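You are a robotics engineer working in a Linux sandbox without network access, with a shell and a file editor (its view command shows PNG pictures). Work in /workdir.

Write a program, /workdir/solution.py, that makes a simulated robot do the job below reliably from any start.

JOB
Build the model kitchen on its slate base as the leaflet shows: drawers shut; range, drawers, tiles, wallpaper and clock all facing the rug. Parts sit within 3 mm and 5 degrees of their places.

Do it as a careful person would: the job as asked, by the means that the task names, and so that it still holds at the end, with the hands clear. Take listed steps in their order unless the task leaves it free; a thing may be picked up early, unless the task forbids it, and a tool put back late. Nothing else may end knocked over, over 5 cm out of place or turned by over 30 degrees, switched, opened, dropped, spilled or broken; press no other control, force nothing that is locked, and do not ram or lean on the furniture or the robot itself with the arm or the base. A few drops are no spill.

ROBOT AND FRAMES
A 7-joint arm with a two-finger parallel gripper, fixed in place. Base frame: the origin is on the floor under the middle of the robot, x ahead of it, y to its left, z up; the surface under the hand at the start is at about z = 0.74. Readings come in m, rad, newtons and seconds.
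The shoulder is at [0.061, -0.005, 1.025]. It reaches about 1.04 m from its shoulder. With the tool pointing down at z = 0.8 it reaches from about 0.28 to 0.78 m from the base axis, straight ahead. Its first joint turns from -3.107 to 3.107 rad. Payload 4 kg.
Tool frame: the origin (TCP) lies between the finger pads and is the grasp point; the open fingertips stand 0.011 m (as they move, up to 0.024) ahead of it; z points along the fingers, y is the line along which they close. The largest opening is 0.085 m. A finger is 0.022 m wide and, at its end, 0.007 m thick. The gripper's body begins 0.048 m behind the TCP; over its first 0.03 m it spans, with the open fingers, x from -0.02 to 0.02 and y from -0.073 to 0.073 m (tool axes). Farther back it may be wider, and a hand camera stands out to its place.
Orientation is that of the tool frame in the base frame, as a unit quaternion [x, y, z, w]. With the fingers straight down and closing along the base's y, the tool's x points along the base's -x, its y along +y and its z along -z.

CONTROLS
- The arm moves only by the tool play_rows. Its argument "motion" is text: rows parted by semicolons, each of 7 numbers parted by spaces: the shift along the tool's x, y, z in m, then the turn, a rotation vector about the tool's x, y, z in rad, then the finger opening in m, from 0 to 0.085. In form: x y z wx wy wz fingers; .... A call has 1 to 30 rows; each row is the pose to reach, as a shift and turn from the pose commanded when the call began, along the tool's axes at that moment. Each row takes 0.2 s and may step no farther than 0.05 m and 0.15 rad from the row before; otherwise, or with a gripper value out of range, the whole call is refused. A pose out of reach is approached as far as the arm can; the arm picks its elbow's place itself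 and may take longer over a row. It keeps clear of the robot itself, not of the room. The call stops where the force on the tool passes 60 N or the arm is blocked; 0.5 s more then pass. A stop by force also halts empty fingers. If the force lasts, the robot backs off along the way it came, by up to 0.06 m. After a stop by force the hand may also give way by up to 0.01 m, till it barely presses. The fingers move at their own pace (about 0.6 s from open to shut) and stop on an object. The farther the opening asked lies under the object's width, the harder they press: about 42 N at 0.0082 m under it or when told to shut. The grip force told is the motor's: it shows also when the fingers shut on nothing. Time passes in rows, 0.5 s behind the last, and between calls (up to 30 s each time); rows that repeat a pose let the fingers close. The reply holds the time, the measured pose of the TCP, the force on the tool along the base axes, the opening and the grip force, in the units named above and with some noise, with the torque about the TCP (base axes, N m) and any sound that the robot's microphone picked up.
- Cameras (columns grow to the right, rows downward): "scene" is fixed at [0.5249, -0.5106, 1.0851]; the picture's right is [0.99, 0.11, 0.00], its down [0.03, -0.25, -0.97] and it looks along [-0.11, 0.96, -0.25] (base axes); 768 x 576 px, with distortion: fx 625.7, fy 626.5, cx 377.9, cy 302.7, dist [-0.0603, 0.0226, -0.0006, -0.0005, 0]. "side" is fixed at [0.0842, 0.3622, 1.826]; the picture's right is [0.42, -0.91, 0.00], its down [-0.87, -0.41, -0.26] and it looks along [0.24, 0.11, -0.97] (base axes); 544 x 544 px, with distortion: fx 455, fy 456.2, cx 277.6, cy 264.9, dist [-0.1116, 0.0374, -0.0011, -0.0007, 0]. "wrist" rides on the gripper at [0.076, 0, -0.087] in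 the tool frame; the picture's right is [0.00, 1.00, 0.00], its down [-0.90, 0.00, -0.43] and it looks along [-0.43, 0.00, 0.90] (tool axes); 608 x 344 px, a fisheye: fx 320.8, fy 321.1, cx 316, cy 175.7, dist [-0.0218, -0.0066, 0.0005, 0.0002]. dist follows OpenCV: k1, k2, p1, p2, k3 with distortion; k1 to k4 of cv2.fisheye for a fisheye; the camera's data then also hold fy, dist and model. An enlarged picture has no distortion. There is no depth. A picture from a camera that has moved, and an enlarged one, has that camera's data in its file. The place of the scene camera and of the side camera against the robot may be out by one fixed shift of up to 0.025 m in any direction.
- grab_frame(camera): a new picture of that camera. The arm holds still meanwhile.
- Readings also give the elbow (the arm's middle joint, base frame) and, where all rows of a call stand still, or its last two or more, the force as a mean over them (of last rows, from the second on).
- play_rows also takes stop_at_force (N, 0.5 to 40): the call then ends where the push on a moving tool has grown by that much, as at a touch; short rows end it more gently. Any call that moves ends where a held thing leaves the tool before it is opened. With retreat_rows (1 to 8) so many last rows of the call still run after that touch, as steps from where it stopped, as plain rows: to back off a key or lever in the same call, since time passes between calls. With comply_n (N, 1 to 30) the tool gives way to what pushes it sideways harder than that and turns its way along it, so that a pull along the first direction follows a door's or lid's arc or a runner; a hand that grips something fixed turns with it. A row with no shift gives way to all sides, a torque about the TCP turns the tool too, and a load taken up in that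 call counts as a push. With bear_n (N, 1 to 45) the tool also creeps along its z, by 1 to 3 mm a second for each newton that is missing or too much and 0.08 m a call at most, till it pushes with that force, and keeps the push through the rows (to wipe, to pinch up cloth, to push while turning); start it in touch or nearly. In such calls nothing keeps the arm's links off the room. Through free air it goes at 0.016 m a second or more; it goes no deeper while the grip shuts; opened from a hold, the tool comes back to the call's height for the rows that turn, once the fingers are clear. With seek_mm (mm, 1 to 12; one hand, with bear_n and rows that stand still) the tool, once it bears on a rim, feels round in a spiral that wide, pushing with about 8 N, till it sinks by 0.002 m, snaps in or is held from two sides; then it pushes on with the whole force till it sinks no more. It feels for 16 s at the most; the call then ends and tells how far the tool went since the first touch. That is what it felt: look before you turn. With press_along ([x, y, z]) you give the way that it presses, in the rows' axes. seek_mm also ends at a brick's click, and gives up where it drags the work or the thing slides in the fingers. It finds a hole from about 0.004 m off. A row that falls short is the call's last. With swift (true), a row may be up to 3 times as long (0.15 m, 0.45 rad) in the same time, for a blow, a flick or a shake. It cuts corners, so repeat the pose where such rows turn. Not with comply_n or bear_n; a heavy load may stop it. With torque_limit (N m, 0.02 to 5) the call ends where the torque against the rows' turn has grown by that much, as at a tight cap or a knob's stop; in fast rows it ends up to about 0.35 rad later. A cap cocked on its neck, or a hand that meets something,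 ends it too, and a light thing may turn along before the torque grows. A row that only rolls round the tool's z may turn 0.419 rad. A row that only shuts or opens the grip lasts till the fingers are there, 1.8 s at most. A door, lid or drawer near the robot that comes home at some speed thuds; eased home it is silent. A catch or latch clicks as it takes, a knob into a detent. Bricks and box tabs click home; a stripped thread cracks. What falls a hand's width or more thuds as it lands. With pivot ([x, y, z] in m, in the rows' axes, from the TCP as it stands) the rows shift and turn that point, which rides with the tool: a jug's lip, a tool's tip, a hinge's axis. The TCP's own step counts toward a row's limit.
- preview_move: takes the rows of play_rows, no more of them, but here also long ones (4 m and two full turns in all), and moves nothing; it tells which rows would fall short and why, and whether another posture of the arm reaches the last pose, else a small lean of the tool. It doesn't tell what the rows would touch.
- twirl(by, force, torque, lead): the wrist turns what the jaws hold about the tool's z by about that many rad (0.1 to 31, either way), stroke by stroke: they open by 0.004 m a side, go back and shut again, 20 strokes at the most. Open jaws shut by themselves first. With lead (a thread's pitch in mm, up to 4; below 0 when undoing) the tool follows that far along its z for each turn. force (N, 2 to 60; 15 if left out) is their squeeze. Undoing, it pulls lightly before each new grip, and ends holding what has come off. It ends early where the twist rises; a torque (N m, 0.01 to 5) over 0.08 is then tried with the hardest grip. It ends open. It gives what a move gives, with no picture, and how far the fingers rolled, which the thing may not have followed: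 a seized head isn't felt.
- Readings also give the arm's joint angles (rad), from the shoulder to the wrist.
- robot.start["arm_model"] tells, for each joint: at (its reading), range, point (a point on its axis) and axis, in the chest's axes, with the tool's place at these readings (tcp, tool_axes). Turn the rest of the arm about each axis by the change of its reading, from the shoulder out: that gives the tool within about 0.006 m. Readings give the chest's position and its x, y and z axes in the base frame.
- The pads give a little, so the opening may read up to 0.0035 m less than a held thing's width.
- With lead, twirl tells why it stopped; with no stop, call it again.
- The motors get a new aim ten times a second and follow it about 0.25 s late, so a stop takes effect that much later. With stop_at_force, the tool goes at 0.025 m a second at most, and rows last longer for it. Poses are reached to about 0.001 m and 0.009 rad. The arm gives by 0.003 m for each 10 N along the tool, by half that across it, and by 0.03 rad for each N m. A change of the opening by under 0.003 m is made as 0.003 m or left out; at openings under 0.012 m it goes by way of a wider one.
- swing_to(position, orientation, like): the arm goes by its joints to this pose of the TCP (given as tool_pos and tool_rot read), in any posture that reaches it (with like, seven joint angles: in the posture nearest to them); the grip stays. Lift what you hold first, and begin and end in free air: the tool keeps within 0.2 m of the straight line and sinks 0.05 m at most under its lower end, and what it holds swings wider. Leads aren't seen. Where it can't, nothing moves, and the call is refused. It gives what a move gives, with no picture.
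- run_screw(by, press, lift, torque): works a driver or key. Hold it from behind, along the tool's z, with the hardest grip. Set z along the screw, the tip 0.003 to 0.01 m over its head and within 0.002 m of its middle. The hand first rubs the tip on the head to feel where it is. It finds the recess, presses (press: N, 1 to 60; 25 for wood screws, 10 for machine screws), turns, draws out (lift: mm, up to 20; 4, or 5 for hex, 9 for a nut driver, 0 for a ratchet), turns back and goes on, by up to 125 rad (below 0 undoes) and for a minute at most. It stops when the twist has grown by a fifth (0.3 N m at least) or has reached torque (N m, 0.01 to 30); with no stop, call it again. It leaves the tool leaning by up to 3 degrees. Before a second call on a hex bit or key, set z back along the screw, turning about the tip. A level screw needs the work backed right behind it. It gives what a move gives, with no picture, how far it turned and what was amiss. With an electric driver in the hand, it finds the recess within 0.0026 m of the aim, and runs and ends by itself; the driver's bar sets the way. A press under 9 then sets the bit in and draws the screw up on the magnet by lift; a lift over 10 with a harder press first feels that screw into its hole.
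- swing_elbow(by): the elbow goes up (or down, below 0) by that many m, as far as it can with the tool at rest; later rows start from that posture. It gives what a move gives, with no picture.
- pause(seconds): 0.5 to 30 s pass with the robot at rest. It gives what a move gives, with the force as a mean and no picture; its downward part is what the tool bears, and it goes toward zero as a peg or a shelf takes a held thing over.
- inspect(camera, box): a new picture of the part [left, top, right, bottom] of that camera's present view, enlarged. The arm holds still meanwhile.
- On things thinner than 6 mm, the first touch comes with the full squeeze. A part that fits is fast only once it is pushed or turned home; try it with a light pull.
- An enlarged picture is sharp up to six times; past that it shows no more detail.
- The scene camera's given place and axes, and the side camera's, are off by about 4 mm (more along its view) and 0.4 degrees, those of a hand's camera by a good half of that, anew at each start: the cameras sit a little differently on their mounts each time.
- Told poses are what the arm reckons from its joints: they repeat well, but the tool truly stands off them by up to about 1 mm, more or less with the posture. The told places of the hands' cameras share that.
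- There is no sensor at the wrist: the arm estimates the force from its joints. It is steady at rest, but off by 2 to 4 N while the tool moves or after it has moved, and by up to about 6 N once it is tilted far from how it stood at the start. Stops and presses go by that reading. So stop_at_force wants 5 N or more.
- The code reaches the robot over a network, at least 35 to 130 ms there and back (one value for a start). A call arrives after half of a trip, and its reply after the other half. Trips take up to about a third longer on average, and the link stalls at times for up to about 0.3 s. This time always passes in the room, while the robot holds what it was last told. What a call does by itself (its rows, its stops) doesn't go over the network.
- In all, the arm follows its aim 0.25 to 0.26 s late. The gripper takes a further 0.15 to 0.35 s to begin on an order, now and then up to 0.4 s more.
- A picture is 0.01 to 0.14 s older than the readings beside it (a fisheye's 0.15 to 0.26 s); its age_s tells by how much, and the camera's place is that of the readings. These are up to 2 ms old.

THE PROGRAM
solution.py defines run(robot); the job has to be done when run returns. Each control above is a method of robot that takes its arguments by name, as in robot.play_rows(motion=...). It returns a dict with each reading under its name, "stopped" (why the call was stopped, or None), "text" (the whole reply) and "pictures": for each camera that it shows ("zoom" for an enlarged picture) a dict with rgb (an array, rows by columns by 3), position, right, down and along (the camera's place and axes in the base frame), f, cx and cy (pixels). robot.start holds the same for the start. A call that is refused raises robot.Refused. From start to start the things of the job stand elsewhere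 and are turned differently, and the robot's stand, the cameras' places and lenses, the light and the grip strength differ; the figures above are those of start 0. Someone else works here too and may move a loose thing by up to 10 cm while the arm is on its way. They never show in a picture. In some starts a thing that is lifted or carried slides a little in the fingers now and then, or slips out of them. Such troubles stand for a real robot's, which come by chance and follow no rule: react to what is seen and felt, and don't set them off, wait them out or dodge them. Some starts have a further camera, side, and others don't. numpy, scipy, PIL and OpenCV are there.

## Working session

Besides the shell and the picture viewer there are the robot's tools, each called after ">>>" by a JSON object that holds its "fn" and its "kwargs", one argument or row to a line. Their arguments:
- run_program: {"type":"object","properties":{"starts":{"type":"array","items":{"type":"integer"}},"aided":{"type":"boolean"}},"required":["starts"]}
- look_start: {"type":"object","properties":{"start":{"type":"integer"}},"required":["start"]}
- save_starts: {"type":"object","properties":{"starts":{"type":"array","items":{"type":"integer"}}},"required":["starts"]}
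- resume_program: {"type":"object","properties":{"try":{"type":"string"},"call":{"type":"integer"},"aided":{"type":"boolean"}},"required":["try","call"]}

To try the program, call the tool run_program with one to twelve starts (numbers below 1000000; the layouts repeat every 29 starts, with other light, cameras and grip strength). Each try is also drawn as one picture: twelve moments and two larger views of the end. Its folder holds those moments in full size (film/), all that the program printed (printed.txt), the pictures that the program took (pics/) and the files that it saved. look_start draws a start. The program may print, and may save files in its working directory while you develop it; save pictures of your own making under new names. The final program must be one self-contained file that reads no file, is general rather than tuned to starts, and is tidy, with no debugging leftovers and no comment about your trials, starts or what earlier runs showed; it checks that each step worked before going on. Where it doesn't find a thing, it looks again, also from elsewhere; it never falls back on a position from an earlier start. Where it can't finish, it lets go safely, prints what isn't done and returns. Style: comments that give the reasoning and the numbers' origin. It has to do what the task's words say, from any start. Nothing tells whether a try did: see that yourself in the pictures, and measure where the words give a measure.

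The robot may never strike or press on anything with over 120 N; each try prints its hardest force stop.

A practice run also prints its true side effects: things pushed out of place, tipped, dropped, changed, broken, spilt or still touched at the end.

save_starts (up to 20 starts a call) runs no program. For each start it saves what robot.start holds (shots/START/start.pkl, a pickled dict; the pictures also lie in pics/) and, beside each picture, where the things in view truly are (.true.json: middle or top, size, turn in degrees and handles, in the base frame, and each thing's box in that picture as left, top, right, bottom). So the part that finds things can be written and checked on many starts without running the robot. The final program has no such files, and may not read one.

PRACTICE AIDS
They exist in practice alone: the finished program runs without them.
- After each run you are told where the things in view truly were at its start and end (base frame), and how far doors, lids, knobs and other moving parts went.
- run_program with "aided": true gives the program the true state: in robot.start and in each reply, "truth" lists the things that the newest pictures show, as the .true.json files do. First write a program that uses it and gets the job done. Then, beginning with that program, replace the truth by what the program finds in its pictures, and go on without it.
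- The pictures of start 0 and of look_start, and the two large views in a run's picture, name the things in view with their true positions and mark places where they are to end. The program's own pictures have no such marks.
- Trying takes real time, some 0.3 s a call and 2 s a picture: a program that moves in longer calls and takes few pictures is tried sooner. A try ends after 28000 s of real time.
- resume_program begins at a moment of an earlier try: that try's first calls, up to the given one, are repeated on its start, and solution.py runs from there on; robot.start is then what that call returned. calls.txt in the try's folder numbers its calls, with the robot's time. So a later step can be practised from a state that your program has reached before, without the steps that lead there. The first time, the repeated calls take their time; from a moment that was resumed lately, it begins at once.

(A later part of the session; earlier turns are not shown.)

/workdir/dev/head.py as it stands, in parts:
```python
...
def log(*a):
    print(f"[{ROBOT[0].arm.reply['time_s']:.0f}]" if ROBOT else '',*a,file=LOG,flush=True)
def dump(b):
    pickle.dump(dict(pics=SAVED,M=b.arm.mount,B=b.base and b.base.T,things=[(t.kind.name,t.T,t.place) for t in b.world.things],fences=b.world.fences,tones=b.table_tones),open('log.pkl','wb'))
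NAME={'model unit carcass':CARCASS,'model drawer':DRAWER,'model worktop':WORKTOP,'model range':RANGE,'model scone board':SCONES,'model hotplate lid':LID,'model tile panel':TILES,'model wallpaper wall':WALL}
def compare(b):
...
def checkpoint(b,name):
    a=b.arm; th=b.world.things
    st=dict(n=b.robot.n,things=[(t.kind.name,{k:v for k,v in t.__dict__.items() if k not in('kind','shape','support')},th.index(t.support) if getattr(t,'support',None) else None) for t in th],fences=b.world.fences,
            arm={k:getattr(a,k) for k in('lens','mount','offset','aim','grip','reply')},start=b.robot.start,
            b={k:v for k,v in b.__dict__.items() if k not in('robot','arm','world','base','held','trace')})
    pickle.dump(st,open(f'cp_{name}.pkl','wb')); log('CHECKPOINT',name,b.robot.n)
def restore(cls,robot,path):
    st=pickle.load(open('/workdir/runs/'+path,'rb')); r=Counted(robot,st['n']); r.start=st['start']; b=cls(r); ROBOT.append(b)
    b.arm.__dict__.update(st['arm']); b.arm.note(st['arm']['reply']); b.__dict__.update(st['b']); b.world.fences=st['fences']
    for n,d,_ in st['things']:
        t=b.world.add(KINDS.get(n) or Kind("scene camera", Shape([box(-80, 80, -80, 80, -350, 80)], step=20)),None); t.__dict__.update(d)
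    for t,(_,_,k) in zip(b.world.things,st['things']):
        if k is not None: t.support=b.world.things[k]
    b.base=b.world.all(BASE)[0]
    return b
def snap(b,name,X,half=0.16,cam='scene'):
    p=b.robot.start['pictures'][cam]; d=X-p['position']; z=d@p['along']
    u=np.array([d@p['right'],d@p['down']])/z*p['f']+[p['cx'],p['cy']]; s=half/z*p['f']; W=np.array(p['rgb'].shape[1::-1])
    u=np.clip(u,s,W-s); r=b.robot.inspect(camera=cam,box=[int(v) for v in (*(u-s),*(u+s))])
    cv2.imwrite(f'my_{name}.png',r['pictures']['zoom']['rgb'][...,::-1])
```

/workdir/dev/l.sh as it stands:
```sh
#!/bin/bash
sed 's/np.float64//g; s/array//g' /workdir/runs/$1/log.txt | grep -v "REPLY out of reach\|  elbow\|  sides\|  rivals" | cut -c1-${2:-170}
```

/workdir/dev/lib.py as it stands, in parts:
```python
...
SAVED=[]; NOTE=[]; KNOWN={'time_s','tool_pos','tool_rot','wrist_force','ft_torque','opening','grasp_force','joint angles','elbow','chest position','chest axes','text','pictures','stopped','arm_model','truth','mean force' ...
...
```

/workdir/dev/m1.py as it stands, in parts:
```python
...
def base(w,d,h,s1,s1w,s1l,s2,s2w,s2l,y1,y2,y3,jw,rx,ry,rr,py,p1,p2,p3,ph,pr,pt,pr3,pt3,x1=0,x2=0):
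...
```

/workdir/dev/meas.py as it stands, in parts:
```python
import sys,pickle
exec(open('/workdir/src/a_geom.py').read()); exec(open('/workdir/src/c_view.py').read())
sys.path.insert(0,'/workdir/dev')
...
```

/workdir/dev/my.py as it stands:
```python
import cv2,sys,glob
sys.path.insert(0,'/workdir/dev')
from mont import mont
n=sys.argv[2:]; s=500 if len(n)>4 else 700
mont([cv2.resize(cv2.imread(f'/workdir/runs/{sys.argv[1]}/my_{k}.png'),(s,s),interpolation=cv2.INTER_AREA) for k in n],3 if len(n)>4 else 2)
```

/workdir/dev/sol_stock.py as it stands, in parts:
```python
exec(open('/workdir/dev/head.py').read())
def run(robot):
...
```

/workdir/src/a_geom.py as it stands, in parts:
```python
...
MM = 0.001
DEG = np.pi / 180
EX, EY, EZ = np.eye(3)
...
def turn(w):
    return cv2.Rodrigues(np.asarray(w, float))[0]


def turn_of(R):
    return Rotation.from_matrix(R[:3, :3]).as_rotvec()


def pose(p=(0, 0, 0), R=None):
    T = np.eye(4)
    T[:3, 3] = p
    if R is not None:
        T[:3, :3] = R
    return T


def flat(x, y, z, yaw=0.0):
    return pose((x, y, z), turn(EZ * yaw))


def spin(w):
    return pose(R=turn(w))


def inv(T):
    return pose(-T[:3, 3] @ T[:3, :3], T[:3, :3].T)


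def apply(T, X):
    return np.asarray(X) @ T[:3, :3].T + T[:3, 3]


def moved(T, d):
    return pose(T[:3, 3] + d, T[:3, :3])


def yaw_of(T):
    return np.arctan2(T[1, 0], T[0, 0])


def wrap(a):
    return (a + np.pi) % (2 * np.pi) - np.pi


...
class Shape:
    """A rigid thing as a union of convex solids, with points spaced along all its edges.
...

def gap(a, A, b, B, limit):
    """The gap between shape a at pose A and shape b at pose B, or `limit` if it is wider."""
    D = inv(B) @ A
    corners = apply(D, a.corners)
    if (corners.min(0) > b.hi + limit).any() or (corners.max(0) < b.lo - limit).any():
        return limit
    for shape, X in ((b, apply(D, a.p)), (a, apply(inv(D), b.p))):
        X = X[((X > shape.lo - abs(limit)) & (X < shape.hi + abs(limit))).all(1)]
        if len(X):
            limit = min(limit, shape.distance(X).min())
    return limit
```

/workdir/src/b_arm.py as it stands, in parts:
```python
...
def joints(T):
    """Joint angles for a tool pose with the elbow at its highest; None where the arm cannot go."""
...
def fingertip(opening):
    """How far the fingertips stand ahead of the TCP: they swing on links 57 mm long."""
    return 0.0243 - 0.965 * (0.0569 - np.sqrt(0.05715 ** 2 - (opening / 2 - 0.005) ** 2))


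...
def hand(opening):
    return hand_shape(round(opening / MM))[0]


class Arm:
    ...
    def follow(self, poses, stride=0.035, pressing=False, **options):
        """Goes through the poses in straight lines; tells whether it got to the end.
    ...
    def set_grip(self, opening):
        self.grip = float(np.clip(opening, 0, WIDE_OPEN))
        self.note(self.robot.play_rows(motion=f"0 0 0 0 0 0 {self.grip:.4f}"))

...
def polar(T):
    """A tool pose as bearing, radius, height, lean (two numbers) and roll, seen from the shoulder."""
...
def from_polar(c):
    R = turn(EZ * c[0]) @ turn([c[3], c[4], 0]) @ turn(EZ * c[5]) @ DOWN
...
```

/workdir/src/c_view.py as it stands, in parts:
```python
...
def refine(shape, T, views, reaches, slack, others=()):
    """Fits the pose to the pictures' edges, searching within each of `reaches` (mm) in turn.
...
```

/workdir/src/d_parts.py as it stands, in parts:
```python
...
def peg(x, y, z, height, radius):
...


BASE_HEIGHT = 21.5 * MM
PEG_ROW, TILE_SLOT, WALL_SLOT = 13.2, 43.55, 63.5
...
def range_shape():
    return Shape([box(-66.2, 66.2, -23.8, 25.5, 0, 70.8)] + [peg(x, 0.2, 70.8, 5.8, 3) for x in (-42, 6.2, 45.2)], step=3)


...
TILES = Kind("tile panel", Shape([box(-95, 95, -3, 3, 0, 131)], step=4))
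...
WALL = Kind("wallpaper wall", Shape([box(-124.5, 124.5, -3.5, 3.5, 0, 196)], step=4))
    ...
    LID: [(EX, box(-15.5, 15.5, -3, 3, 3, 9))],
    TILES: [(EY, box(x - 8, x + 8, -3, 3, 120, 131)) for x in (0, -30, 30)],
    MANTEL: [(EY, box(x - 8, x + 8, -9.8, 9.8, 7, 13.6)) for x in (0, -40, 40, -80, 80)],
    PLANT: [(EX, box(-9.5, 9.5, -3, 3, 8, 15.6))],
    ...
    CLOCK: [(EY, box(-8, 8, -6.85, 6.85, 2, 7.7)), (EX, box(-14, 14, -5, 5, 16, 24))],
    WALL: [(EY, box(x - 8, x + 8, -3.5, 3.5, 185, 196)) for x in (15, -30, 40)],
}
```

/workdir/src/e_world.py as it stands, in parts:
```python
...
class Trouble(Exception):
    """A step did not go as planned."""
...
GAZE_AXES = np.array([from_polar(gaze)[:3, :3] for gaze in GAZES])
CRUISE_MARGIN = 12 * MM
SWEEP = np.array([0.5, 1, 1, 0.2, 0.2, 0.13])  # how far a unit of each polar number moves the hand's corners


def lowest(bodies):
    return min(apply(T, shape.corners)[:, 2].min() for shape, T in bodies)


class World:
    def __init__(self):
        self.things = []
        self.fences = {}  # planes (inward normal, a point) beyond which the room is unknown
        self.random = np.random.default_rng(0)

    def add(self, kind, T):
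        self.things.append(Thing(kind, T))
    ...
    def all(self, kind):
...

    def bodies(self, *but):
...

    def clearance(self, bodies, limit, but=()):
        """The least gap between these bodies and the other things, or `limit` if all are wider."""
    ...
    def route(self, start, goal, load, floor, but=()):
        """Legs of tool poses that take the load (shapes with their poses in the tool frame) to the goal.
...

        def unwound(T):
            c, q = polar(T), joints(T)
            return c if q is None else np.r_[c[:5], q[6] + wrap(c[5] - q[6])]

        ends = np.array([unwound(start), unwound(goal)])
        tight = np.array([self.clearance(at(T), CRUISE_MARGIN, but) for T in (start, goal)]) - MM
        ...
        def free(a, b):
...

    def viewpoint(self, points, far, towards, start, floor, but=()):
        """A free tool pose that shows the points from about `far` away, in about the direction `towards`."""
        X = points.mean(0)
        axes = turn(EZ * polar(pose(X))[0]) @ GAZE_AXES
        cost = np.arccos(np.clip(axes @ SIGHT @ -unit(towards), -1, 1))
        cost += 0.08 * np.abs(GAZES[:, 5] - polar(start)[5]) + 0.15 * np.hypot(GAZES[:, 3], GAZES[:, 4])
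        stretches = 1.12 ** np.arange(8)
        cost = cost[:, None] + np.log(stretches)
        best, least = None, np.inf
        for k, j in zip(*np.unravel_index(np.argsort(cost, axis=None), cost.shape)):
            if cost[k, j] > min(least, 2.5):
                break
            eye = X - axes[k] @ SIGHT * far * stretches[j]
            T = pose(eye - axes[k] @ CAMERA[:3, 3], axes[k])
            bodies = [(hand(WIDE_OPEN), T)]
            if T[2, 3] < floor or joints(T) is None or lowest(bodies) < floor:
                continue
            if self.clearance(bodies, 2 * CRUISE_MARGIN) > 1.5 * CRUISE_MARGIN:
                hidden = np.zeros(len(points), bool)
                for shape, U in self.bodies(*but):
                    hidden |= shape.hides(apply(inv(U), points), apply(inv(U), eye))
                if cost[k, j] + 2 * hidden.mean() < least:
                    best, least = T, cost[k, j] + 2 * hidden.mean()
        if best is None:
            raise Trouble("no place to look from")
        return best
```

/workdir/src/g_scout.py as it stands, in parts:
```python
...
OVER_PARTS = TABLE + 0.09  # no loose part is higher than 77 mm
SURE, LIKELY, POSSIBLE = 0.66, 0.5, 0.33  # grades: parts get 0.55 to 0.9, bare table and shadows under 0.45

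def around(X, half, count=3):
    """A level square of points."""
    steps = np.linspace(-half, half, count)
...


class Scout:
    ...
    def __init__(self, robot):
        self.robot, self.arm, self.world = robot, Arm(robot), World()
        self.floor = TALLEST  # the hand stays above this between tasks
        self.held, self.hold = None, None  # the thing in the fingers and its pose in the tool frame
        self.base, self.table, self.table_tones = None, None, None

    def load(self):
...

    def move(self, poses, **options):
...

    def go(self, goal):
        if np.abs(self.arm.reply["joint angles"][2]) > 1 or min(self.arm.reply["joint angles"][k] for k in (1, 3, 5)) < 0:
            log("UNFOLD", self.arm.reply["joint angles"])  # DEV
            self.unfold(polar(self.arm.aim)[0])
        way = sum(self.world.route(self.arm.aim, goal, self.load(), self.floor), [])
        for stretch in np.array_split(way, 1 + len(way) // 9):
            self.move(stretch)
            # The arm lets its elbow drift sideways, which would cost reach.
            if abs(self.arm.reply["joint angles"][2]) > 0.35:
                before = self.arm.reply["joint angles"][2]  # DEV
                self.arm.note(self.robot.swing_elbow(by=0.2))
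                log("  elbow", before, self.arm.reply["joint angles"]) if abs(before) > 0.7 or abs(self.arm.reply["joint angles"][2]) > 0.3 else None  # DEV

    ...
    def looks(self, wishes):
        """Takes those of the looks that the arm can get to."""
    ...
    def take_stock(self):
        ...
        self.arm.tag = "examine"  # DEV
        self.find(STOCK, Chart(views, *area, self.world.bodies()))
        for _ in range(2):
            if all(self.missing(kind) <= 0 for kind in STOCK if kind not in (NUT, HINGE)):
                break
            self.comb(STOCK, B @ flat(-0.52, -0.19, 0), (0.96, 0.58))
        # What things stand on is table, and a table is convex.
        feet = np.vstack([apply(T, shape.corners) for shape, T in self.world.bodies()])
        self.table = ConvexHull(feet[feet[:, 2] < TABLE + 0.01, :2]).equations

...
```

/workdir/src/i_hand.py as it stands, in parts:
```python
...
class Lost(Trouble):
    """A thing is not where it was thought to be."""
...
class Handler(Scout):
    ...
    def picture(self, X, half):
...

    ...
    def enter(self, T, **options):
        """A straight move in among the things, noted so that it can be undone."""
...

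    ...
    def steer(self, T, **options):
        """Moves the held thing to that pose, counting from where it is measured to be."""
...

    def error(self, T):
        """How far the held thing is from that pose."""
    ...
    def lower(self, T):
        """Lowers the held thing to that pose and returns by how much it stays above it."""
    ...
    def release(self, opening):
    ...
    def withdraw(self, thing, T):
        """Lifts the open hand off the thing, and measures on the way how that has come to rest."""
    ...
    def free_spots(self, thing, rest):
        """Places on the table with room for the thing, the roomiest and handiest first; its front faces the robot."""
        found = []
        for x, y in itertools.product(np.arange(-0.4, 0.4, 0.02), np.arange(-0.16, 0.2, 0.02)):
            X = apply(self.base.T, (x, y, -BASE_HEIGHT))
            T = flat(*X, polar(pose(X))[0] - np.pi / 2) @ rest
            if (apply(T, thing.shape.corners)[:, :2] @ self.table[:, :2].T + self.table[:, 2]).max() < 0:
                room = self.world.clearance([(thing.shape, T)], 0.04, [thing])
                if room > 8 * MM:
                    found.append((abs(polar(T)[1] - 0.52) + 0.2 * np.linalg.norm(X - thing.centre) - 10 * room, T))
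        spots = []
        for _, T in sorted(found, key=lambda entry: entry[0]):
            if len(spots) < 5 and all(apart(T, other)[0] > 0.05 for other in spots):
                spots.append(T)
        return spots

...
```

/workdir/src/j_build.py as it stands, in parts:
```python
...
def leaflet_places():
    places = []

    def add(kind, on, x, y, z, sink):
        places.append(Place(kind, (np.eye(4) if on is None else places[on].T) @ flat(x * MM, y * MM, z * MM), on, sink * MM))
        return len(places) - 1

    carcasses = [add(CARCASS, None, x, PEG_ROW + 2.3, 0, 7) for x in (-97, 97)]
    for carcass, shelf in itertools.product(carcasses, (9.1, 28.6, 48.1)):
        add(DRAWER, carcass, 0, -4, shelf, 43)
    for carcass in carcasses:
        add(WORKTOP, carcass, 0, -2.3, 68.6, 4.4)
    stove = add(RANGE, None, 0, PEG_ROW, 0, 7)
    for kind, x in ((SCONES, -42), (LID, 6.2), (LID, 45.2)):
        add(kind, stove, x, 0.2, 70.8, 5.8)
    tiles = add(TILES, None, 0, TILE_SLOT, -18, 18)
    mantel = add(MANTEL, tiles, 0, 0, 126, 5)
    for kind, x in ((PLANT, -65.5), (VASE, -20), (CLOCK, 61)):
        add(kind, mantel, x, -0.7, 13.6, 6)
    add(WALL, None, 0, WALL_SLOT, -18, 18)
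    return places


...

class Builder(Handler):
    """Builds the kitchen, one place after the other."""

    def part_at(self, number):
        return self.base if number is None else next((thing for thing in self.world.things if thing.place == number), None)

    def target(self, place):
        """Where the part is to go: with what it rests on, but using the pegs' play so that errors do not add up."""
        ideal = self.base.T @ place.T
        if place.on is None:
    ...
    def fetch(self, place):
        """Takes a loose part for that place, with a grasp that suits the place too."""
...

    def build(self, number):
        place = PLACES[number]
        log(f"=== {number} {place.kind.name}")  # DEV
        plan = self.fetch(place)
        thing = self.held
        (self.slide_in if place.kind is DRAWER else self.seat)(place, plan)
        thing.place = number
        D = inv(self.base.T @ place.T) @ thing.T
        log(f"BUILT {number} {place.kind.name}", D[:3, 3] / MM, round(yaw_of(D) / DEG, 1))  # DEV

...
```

View /workdir/view/b.png

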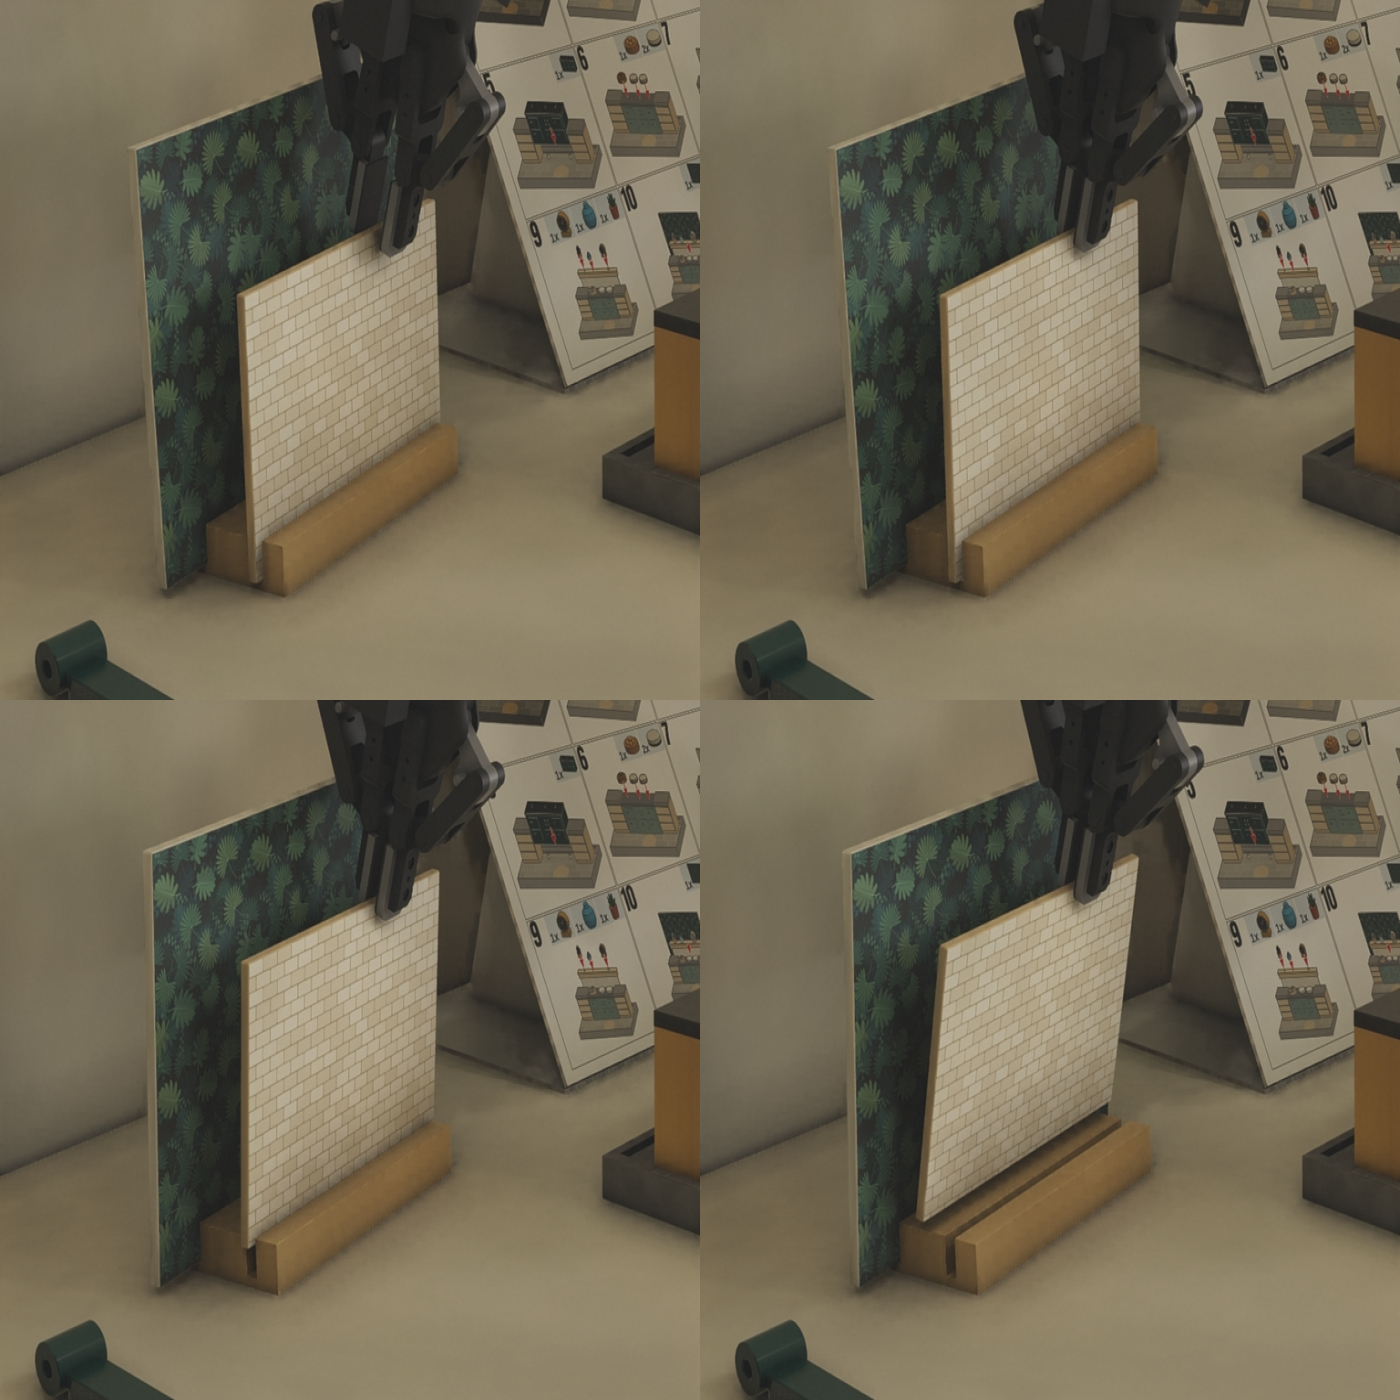

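View /workdir/view/a.png

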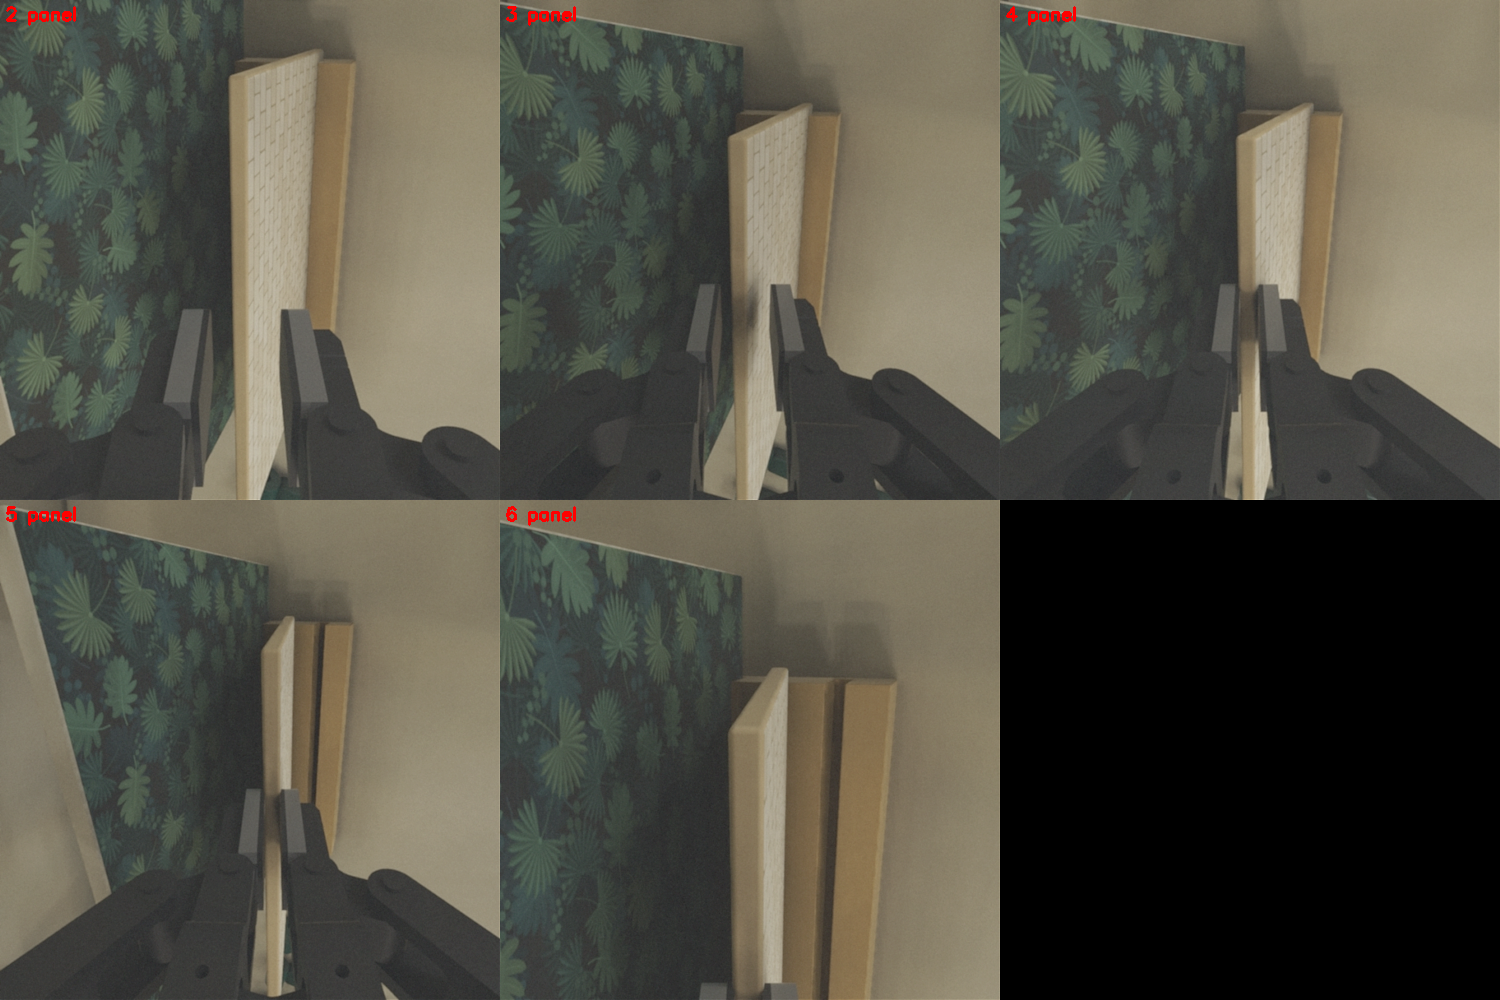

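```bash
cd /workdir
python3 - <<'E'
import re
p='/workdir/src/d_parts.py'; s=open(p).read()
s=s.replace("BASE_HEIGHT = 21.5 * MM","BASE_HEIGHT = 22 * MM")
s=s.replace("box(-66.2, 66.2, -23.8, 25.5, 0, 70.8)] + [peg(x, 0.2, 70.8, 5.8, 3)","box(-66.2, 66.2, -23.8, 25.5, 0, 71.3)] + [peg(x, 0.2, 71.3, 5.5, 3)")
s=s.replace("""    TILES: [(EY, box(x - 8, x + 8, -3, 3, 120, 131)) for x in (0, -30, 30)],\n""","").replace("""    WALL: [(EY, box(x - 8, x + 8, -3.5, 3.5, 185, 196)) for x in (15, -30, 40)],\n""","")
open(p,'w').write(s)

p='/workdir/src/e_world.py'; s=open(p).read()
s=s.replace('''def lowest(bodies):
    return min(apply(T, shape.corners)[:, 2].min() for shape, T in bodies)
''','''def lowest(bodies):
    return min(apply(T, shape.corners)[:, 2].min() for shape, T in bodies)


def unwound(T):
    """Polar numbers whose roll counts on as the wrist's last joint does."""
    c, q = polar(T), joints(T)
    return c if q is None else np.r_[c[:5], q[6] + wrap(c[5] - q[6])]
''')
s=s.replace('''        def unwound(T):
            c, q = polar(T), joints(T)
            return c if q is None else np.r_[c[:5], q[6] + wrap(c[5] - q[6])]

''','')
s=s.replace('''        self.random = np.random.default_rng(0)

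    def add''','''        self.table = None  # lines (outward normal, offset) within which there is table for sure
        self.random = np.random.default_rng(0)

    def add''')
s=s.replace('''    def viewpoint(''','''    def inland(self, X):
        """How far the points are from where the table may end."""
        return -(X[..., :2] @ self.table[:, :2].T + self.table[:, 2]).max(-1)

    def harm(self, X, radius):
        """A measure of the harm done if a thing of that radius falls at these points: on other things, or off the table."""
        harm = 1 + 30 * np.clip(1 - (self.inland(X) - radius) / 0.08, 0, 2) ** 2
        for shape, T in self.bodies():
            corners = apply(T, shape.corners)
            sides = ConvexHull(corners[:, :2]).equations
            away = (X[..., :2] @ sides[:, :2].T + sides[:, 2]).max(-1) - radius
            height = min(corners[:, 2].max() - TABLE, 0.15)
            harm += (3 + 60 * height) * np.clip(1 - away / (0.01 + 0.4 * height), 0, 1)
        return harm

    def low_route(self, start, goal, load, floor):
        """Tool poses that keep the last shape of the load low, and over bare table where that can be done.

        Many ways round two corners are graded from above; the best is then raised wherever it is not free.
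        """
        def at(T):
            return [(shape, T @ G) for shape, G in load]

        shape, hold = load[-1]
        a, b = (apply(T @ hold, shape.middle) for T in (start, goal))
        ends, (first, last) = np.array([unwound(start), unwound(goal)]), np.linspace(a, b, 4)[1:3]
        bends = self.random.normal(size=(400, 2, 3)) * [1, 1, 0] * np.linspace(0, 0.12, 400)[:, None, None] + [first, last]
        corners = np.concatenate([np.tile(a, (400, 1, 1)), bends, np.tile(b, (400, 1, 1))], 1)
        lengths = np.linalg.norm(np.diff(corners[..., :2], axis=1), axis=2) + 1e-6
        harm = self.harm(np.linspace(corners[:, :-1], corners[:, 1:], 15), min(shape.radius, 0.04)).mean(0)
        tight = np.array([self.clearance(at(T), LOW_MARGIN) for T in (start, goal)]) - MM
        for k in np.argsort(np.sum(harm * lengths, 1))[:12]:
            gone = np.r_[0, np.cumsum(lengths[k])]
            shares = np.linspace(0, 1, int(np.hypot(gone[-1], np.linalg.norm((ends[1] - ends[0])[3:] * SWEEP[3:])) / 0.008) + 3)
            way = []
            for s in shares:
                X = np.array([np.interp(s * gone[-1], gone, corners[k, :, j]) for j in range(3)])
                T = from_polar(ends[0] + s * (ends[1] - ends[0]))
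                T = moved(T, X - apply(T @ hold, shape.middle))
                T = moved(T, EZ * (floor - lowest(at(T))))
                margin = min(LOW_MARGIN, *(tight + 0.1 * gone[-1] * np.array([s, 1 - s])))
                while T[2, 3] < 1.3 and self.clearance(at(T), margin) < margin:
                    T = moved(T, EZ * 5 * MM)
                way.append(T)
            # Each step is made at the height of its higher end, and rising begins ahead of time.
            z = np.array([T[2, 3] for T in way])
            z[[0, -1]] = start[2, 3], goal[2, 3]
            z = (z - 0.025 * np.maximum(np.abs(np.subtract.outer(*[np.arange(len(z))] * 2)) - 1, 0)).max(1)
            way = [moved(T, EZ * (height - T[2, 3])) for T, height in zip(way, z)]
            if all(joints(T) is not None for T in way[1:]):
                return way + [goal]
        return None

    def viewpoint(''')
s=s.replace("CRUISE_MARGIN = 12 * MM\n","CRUISE_MARGIN, LOW_MARGIN = 12 * MM, 8 * MM\n")
open(p,'w').write(s)

p='/workdir/src/g_scout.py'; s=open(p).read()
s=s.replace("self.base, self.table, self.table_tones = None, None, None","self.base, self.table_tones = None, None")
s=s.replace("self.table = ConvexHull","self.world.table = ConvexHull")
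s=s.replace('''    def go(self, goal):
        if np.abs''','''    def go(self, goal, floor=OVER_SMALL_PARTS):
        """Takes the hand to that pose through free room; what it holds stays as low as `floor` where it can."""
        if np.abs''')
s=s.replace('''        way = sum(self.world.route(self.arm.aim, goal, self.load(), self.floor), [])
''','''        way = self.held and self.world.low_route(self.arm.aim, goal, self.load(), floor)
        log("  low way", way and (len(way), round(max(T[2, 3] for T in way) - goal[2, 3], 3))) if self.held else None  # DEV
        way = way or sum(self.world.route(self.arm.aim, goal, self.load(), self.floor), [])
''')
s=s.replace("SURE, LIKELY","OVER_SMALL_PARTS = TABLE + 0.043  # the plant and the clock are 35 mm high\nSURE, LIKELY")
open(p,'w').write(s)
p='/workdir/src/i_hand.py'; s=open(p).read()
s=s.replace("if (apply(T, thing.shape.corners)[:, :2] @ self.table[:, :2].T + self.table[:, 2]).max() < 0:","if self.world.inland(apply(T, thing.shape.corners)).min() > 0:")
open(p,'w').write(s)
p='/workdir/src/j_build.py'; s=open(p).read()
s=s.replace("add(kind, stove, x, 0.2, 70.8, 5.8)","add(kind, stove, x, 0.2, 71.5, 5.3)")
open(p,'w').write(s)
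p='/workdir/dev/head.py'; s=open(p).read()
s=s.replace("fences=b.world.fences,\n            arm","fences=b.world.fences,table=b.world.table,\n            arm").replace("b.world.fences=st['fences']\n","b.world.fences=st['fences']; b.world.table=st.get('table',st['b'].get('table'))\n")
open(p,'w').write(s)
E
cat > dev/l2.py <<'E'
exec(open('/workdir/dev/lib.py').read())
for f in sorted(glob.glob('runs/02[23]_*/cp_stock.pkl')):
    st=pickle.load(open(f,'rb')); B=[d['T'] for n,d,_ in st['things'] if n=='base'][0]
    print(f[5:15],[(n[:5],*(apply(inv(B),d['T'][:3,3])[:2]/MM).round().astype(int).tolist(),round(np.degrees(yaw_of(inv(B)@d['T'])))) for n,d,_ in st['things'] if n in('rack','leaflet','mantel','plant','vase','clock')])
E
python3 dev/l2.py
```

```text
022_start1 [('rack', -257, 131, 0), ('leafl', 142, 199, 0), ('mante', 20, 138, -164), ('vase', 199, 123, 45), ('plant', 268, 104, 45), ('clock', 378, 139, 37)]
022_start2 [('rack', -276, 127, -2), ('leafl', 151, 209, 0), ('mante', 6, 135, 13), ('vase', 415, 281, 45), ('plant', 326, -47, 45), ('clock', 375, -26, 171)]
022_start3 [('rack', -258, 175, 10), ('leafl', 180, 191, -1), ('mante', 105, 106, -2), ('vase', 360, 127, 45), ('plant', 330, 78, 45), ('clock', 296, 116, -11)]
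022_start4 [('rack', -257, 130, 1), ('leafl', 80, 198, 0), ('mante', -20, 112, -7), ('vase', 308, -115, 45), ('plant', 100, -137, 45), ('clock', 159, 121, 79)]
022_start6 [('rack', -257, 197, 18), ('leafl', 117, 209, 2), ('mante', -45, 154, -3), ('vase', 296, -142, 45), ('plant', 309, 173, 45), ('clock', 403, 145, 39)]
022_start8 [('rack', -242, 181, 12), ('leafl', 113, 212, 0), ('mante', -11, 134, -13), ('vase', 383, -139, 45), ('plant', 285, -19, 45), ('clock', 333, -52, 131)]
023_start0 [('rack', -273, 181, 19), ('leafl', 117, 203, -2), ('mante', -21, 119, -9), ('vase', 383, 242, 45), ('plant', 325, 48, 45), ('clock', 264, -96, -80)]
023_start2 [('rack', -275, 127, -2), ('leafl', 151, 212, 0), ('mante', 6, 135, 13), ('vase', 415, 281, 45), ('plant', 327, -47, 45), ('clock', 375, -26, 171)]
023_start3 [('rack', -258, 174, 10), ('leafl', 180, 191, -1), ('mante', 103, 106, -2), ('vase', 361, 127, 45), ('plant', 330, 77, 45), ('clock', 296, 116, 169)]
023_start6 [('rack', -256, 197, 18), ('leafl', 118, 209, 2), ('mante', -45, 154, -3), ('vase', 296, -142, 45), ('plant', 309, 173, 45), ('clock', 403, 146, 39)]
```

```bash
cd /workdir && python3 - <<'E'
p='/workdir/src/j_build.py'; s=open(p).read()
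i=s.index("    def build(self, number):")
tail=s[i:]; s=s[:i].rstrip()+"\n"
s=s.replace('''class Builder(Handler):
    """Builds the kitchen, one place after the other."""''','''class Fitter(Handler):
    """Puts parts on their pegs and drawers into their carcasses."""''')
open(p,'w').write(s)
tail=tail.replace('''        plan = self.fetch(place)
        thing = self.held
        (self.slide_in if place.kind is DRAWER else self.seat)(place, plan)
''','''        if place.kind in IN_RACK:
            thing = self.fetch_panel(place)
            self.slot_in(place)
        else:
            plan, thing = self.fetch(place), self.held
            (self.slide_in if place.kind is DRAWER else self.seat)(place, plan)
''')
open('/workdir/src/l_job.py','w').write('''

# ---------------------------------------------------------------- the whole job

class Builder(PanelFitter):
    """Builds the kitchen, one place after the other."""

'''+tail)
E
cat > src/k_panel.py <<'E'


# ---------------------------------------------------------------- the two panels

RACK_TOP, RACK_SLOT_DEPTH, MIDDLE_BAR = 24 * MM, 19 * MM, 21 * MM
# The camera is 76 mm off the pads. Gripped this near to its end, a panel shows it that end down to the foot.
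FROM_END = {TILES: 55 * MM, WALL: 40 * MM}
NIP_FROM_END, NIP = 60 * MM, 5.5 * MM
PANEL_ROOM = 9 * MM  # by which the fingers open wider than a panel


def panel_grasp(kind, side, from_end, depth, skew=0.0):
    """The tool's pose on a panel's top edge, near the end on that side, and the gap that the panel fills.

    Fingers that lean forward by `skew` touch it with just the front pad's tip and along the back of its top.
    """
    length, half, height = kind.shape.hi
    lean, width = turn(EX * skew), 2 * half * np.cos(skew) + depth * np.sin(skew)
    tip = np.array([side * (length - from_end), -half, height - depth]) + lean @ EY * width / 2
    R = lean @ np.c_[side * EX, -side * EY, -EZ]
    return pose(tip - R[:, 2] * fingertip(width), R), width


def nip_depth(kind, skew):
    """The depth at which the back pad overlaps the panel by NIP."""
    return (NIP + 2 * kind.shape.hi[1] * np.sin(skew)) / np.cos(skew)


def about(X, w):
    """A turn about that point."""
    return pose(X, turn(w)) @ pose(-np.asarray(X))


class PanelFitter(Fitter):
    """Draws the panels from their rack and sets them into the base."""

    def fits_hand(self, poses, opening, panel):
        return all(joints(T) is not None for T in poses) and self.world.clearance([(hand(opening), T) for T in poses], 0.004, [panel]) > 2.5 * MM

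    def fit_racked(self, panel, views, reaches=CLOSE_FIT):
        """Measures the rack and a panel in it, which may lean either way in its slot."""
        rack = self.world.all(RACK)[0]
        fit = self.fit(rack, views, rise=0, reaches=reaches)
        if fit.share > SEEN and fit.length > 0.15:
            panel.T, rack.T = fit.T @ inv(rack.T) @ panel.T, fit.T
        fit = refine(panel.shape, panel.T, views, reaches, (3 * MM, MM, 0, 0.02, 0, 0.01), self.world.bodies(panel))
        log(f"  racked#{len(SAVED) - 1} {fit.share:.2f} {fit.length / MM:.0f}", (inv(rack.T) @ fit.T)[:3, 3] / MM, turn_of(inv(rack.T) @ fit.T) / DEG)  # DEV
        SAVED[-1].setdefault("fits", []).append((panel.kind.name, fit.T))  # DEV
        if fit.share < SEEN:
            raise Lost(panel, "has been moved")
        panel.T = fit.T

    def end_view(self):
        """A picture of the held panel's end, from its top to its foot."""
        length, _, height = self.held.shape.hi
        return self.arm.picture(apply(self.arm.tool @ self.hold, (np.sign(self.hold[0, 0]) * (length - 0.015), 0, 0.75 * height)), 0.04)

    def measure_panel(self, holds, slack):
        """Finds the held panel's pose in the fingers, starting from the best of these guesses."""
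        view = self.end_view()
        if self.arm.opening < self.held.shape.hi[1]:
            raise Trouble(f"the {self.held.kind.name} has slipped out of the fingers")
        top = pose(self.held.shape.hi * [0, 0, 1] + EX * apply(inv(self.hold), np.zeros(3))[0])
        shape = transformed(self.held.shape, inv(top))  # it turns about where it is held
        fit = max((refine(shape, view.tool @ T @ top, [view], (2.5, 1.5, 1, 0.7, 0.5, 0.5), slack, self.world.bodies()) for T in holds),
                  key=lambda fit: fit.share)
        D = inv(self.hold @ top) @ inv(view.tool) @ fit.T  # DEV
        log(f"  panel#{len(SAVED) - 1} {fit.share:.2f} {fit.length / MM:.0f}", D[:3, 3] / MM, turn_of(D) / DEG, round(self.arm.opening / MM, 1))  # DEV
        SAVED[-1].setdefault("fits", []).append((self.held.kind.name, fit.T @ inv(top)))  # DEV
        if fit.share < SEEN:
            raise Trouble(f"the {self.held.kind.name} does not show in the fingers")
        self.hold = inv(view.tool) @ fit.T @ inv(top)

    def check_panel(self):
        twists = [spin(EY * a * DEG) @ self.hold for a in (0, -2, 2, -4, 4, -6, 6, -9, 9)]
        self.measure_panel(twists, (MM, 0.3 * MM, MM, 0.01, 0.03, 0.005))

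    def pinch(self, panel, G, width, squeeze):
        """Comes down on the racked panel along the fingers, looks again, and grips it."""
        self.arm.grip = width + PANEL_ROOM
        views = []
        self.go(panel.T @ G @ pose(EZ * -0.06))
        for back in (0.035, 0.0):
            views.append(self.picture(apply(panel.T, G[:3, 3] + 0.03 * (G[:3, 0] - EZ)), 0.07))
            self.fit_racked(panel, views)
            self.enter(panel.T @ G @ pose(EZ * -back), **({} if back else {"stop_at_force": TOUCH}))
        self.grip_panel(panel, G, width, squeeze)

    def grip_panel(self, panel, G, width, squeeze):
        self.arm.set_grip(width - squeeze)
        log("  gripped", round(self.arm.opening / MM, 1), width / MM, self.arm.reply["grasp_force"], self.arm.force)  # DEV
        if self.arm.opening < width - 2.5 * MM:
            raise Lost(panel, "is not in the fingers")
        self.world.things.remove(panel)
        self.held, self.hold, self.way_back = panel, inv(G), []

    def draw(self, upright):
        """Lifts the held panel out of its slot. It would wedge there, and take the rack along, if it leant by over 2 degrees."""
        top = self.held.shape.hi * [0, 0, 1]
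        shift = apply(upright, top) - apply(self.arm.aim @ self.hold, top)
        forward = -upright[:3, 1] * MM * (abs(self.hold[2, 1]) > 0.05)  # leaning fingers press the foot back
        self.move([moved(self.arm.aim, shift + forward * k + EZ * z) for k, z in ((1, 0.002), (2, 0.016), (2, RACK_SLOT_DEPTH + 0.005))], stride=0.004)

    def stand_out(self, panel, upright, side, depth):
        """Gets a panel into a deep grip that fingers parallel to it cannot get to in the rack.

        Leaning fingers twist it the more the deeper they grip. So they only nip its edge, lift it onto
        the rack's middle bar, and slide down it there while it leans on the front one.
        """
        kind, rack = panel.kind, self.world.all(RACK)[0]
        for lean in np.arange(8, 45) * DEG:
            G, width = panel_grasp(kind, side, NIP_FROM_END, nip_depth(kind, lean), lean)
            T = panel.T @ G
            if self.fits_hand([T @ pose(EZ * -0.06), T, moved(T, EZ * 0.03)], width + PANEL_ROOM, panel):
                break
        else:
            raise Trouble(f"no way to take the {kind.name}")
        log("  nip", side, lean / DEG)  # DEV
        self.pinch(panel, G, width, 4 * MM)
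        self.draw(upright)
        top = apply(inv(self.hold), EZ * fingertip(width))
        self.measure_panel([self.hold @ about(top, EX * swing) for swing in np.arange(-0.03, lean + 0.05, 0.03)], (MM, MM, MM, 0.05, 0.02, 0.005))
        now = inv(rack.T) @ self.arm.tool @ self.hold
        first = max(np.arcsin(now[2, 1]), 10 * DEG)
        skew = np.arcsin(abs(self.hold[2, 1]))

        def standing(tilt):
            return rack.T @ flat(now[0, 3], MIDDLE_BAR, RACK_TOP) @ spin(EX * tilt) @ pose(EY * kind.shape.hi[1])

        G, width = panel_grasp(kind, side, FROM_END[kind], depth)
        for last in np.arange(first, 45 * DEG, DEG):
            if self.fits_hand([standing(last) @ G, moved(standing(last) @ G, EZ * 0.015)], width + PANEL_ROOM, panel):
                break
        log("  stand", first / DEG, skew / DEG, last / DEG)  # DEV
        self.steer(moved(standing(first), EZ * 4 * MM), stride=0.01)
        self.lower(standing(first))
        self.release(self.arm.opening + PANEL_ROOM)
        way = [standing(first + s * (last - first))
               @ panel_grasp(kind, side, NIP_FROM_END + s * (FROM_END[kind] - NIP_FROM_END),
                             nip_depth(kind, skew) + np.sqrt(s) * (depth - nip_depth(kind, skew)), (1 - s) * skew)[0] for s in np.linspace(0.1, 1, 10)]
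        self.move(way)
        self.grip_panel(panel, G, width, SQUEEZE)
        self.measure_panel([self.hold, inv(self.arm.tool) @ standing(last)], (2 * MM, 0.3 * MM, 0.5 * MM, 0.01, 0.005, 0.005))
        self.move([moved(self.arm.aim, EZ * 0.012)])

    def fetch_panel(self, place):
        kind, rack, target = place.kind, self.world.all(RACK)[0], self.target(place)
        panel = self.world.all(kind)[0]
        self.arm.tag = "panel"  # DEV
        self.arm.grip = WIDE_OPEN
        X = apply(panel.T, 0.6 * kind.shape.hi * EZ)
        self.fit_racked(panel, self.looks((around(X, 0.04), 0.33, EZ + panel.T[:3, :3] @ (side, -0.9, 0), 0.17, [panel]) for side in (-0.5, 0.5)),
                        (5, 4, 3) + CLOSE_FIT)
        upright = rack.T @ pose((inv(rack.T) @ panel.T)[0, 3] * EX + IN_RACK[kind][:3, 3])
        # The end nearer to the robot first; the deeper the grip, the more it can slide before the panel is lost.
        sides = sorted((1, -1), key=lambda side: polar(moved(upright, side * 0.05 * upright[:3, 0]))[1])
        for side, depth in itertools.product(sides, np.arange(32, 15, -4) * MM):
            G, width = panel_grasp(kind, side, FROM_END[kind], depth)
            if self.fits_hand([target @ G, moved(target @ G, EZ * 0.05)], width + PANEL_ROOM, panel):
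                break
        else:
            raise Trouble(f"no way to set the {kind.name} in")
        log("plan", kind.name, side, depth)  # DEV
        if self.fits_hand([panel.T @ G, moved(panel.T @ G, EZ * 0.06)], width + PANEL_ROOM, panel):
            self.pinch(panel, G, width, SQUEEZE)
            self.measure_panel([self.hold], (2 * MM, 0.3 * MM, 0.5 * MM, 0.01, 0.005, 0.005))
            self.draw(upright)
        else:
            self.stand_out(panel, upright, side, depth)
        return panel

    def slot_in(self, place):
        panel, views = self.held, []
        corner = np.sign(self.hold[0, 0]) * panel.shape.hi * EX
        self.arm.tag = "slot"  # DEV

        def at(height, behind=0.0, twist=DEG):
            """The corner that the camera sees goes first, and the slot then guides the rest."""
            return self.target(place) @ flat(0, behind, place.sink + height) @ about(corner, EY * twist * np.sign(corner[0]))

        self.go(at(0.01, 0.012) @ inv(self.hold), TABLE + 0.01)
        for height, behind in ((0.008, 0.005), (0.003, 0.0), (None, None)):
            self.check_panel()
            views.append(self.picture(apply(self.target(place), 0.7 * corner + EZ * place.sink), 0.09))
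            self.shift(self.base, self.fit(self.base, views, rise=0).T)
            if height:
                self.steer(at(height, behind))
            log("  corner", apply(inv(self.target(place)) @ self.arm.tool @ self.hold, corner) / MM - corner / MM, turn_of(inv(self.target(place)) @ self.arm.tool @ self.hold) / DEG)  # DEV
        snap(self, panel.kind.name[:4] + "0", self.target(place)[:3, 3] + EZ * 0.05)  # DEV
        for k, (height, twist) in enumerate(((-0.004, DEG), (-0.008, DEG), (-0.010, 0))):
            left = self.lower(at(height, twist=twist))
            snap(self, panel.kind.name[:4] + str(k + 1), self.target(place)[:3, 3] + EZ * 0.05)  # DEV
            if left > 2 * MM:
                raise Trouble(f"the {panel.kind.name} missed its slot")
        self.arm.follow([moved(self.arm.aim, EZ * -0.02)], stride=0.003, stop_at_force=TOUCH)  # DEV
        log("  bottom", self.error(self.target(place)) / MM, self.arm.force)  # DEV
        self.release(2 * panel.shape.hi[1] + PANEL_ROOM)
        self.withdraw(panel, panel.T)
E
python3 - <<'E'
p='/workdir/src/a_geom.py'; s=open(p).read()
s=s.replace('''def gap(a, A''','''def transformed(shape, T):
    return Shape([apply(T, solid) / MM for solid in shape.solids])


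def gap(a, A''')
open(p,'w').write(s)
E
cat > solution.py <<'E'
exec(open('/workdir/dev/head.py').read())
def run(robot):
    b=restore(Builder,robot,'023_start3/cp_13.pkl'); a=b.arm
    a.mount[:]=a.mount@pose(CAMERA[:3,:3].T@EZ*-0.0005)
    for t in b.world.things:
        if t is b.base or t.place is not None: t.T=moved(t.T,EZ*0.0005)
    try:
        b.build(14); checkpoint(b,'14')
    except Exception: log(traceback.format_exc())
    dump(b)
E
```

```text
(no output)
```

>>> {"fn": "resume_program", "kwargs": {
  "try": "023_start3",
  "call": 1086
}}

```text
start 3: the program ran to its end; ended at 1410 s after 76 calls; force stops 0; side effects: none; picture: runs/026_start3/film.png
truly, at the start (base frame, m): model range middle [0.244, 0.611, 0.778], turned -45.0 degrees; model hotplate lid middle [0.191, 0.514, 0.746], turned -107.0 degrees; model hotplate lid middle [0.177, 0.712, 0.746], turned 141.0 degrees; model scone board middle [0.68, 0.162, 0.749], turned 16.0 degrees; model unit carcass middle [0.036, 0.625, 0.776], turned -74.0 degrees; model worktop middle [0.086, 0.473, 0.744], turned -25.0 degrees; model drawer middle [0.41, 0.183, 0.749], turned 11.0 degrees; model drawer middle [0.495, 0.206, 0.749], turned -40.0 degrees; model drawer middle [0.337, 0.234, 0.749], turned 124.0 degrees; model unit carcass middle [0.141, 0.601, 0.776], turned 173.0 degrees; model worktop middle [0.182, 0.398, 0.744], turned -64.0 degrees; model drawer middle [0.478, 0.127, 0.749], turned -53.0 degrees; model drawer middle [0.548, 0.043, 0.749], turned -128.0 degrees; model drawer middle [0.576, 0.248, 0.749], turned -169.0 degrees; model tile panel middle [0.302, 0.709, 0.81], turned -35.0 degrees; model wallpaper wall middle [0.328, 0.746, 0.843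], turned -35.0 degrees
truly, at the end (base frame, m): model range middle [0.371, 0.412, 0.8], turned -45.0 degrees; model hotplate lid middle [0.375, 0.408, 0.84], turned -107.0 degrees; model hotplate lid middle [0.403, 0.381, 0.84], turned 51.0 degrees; model scone board middle [0.341, 0.443, 0.843], turned 121.0 degrees; model unit carcass middle [0.304, 0.483, 0.798], turned -45.0 degrees; model worktop middle [0.302, 0.482, 0.835], turned -45.0 degrees; model drawer middle [0.438, 0.342, 0.78], turned -45.0 degrees; model drawer middle [0.3, 0.479, 0.819], turned -45.0 degrees; model drawer middle [0.437, 0.342, 0.819], turned -45.0 degrees; model unit carcass middle [0.441, 0.346, 0.798], turned -45.0 degrees; model worktop middle [0.439, 0.344, 0.835], turned -45.0 degrees; model drawer middle [0.437, 0.342, 0.799], turned -45.0 degrees; model drawer middle [0.301, 0.48, 0.78], turned -45.0 degrees; model drawer middle [0.301, 0.48, 0.799], turned -45.0 degrees; model tile panel middle [0.392, 0.434, 0.81], turned -45.0 degrees; model wallpaper wall middle [0.328, 0.746, 0.843], turned -35.0 degrees
```

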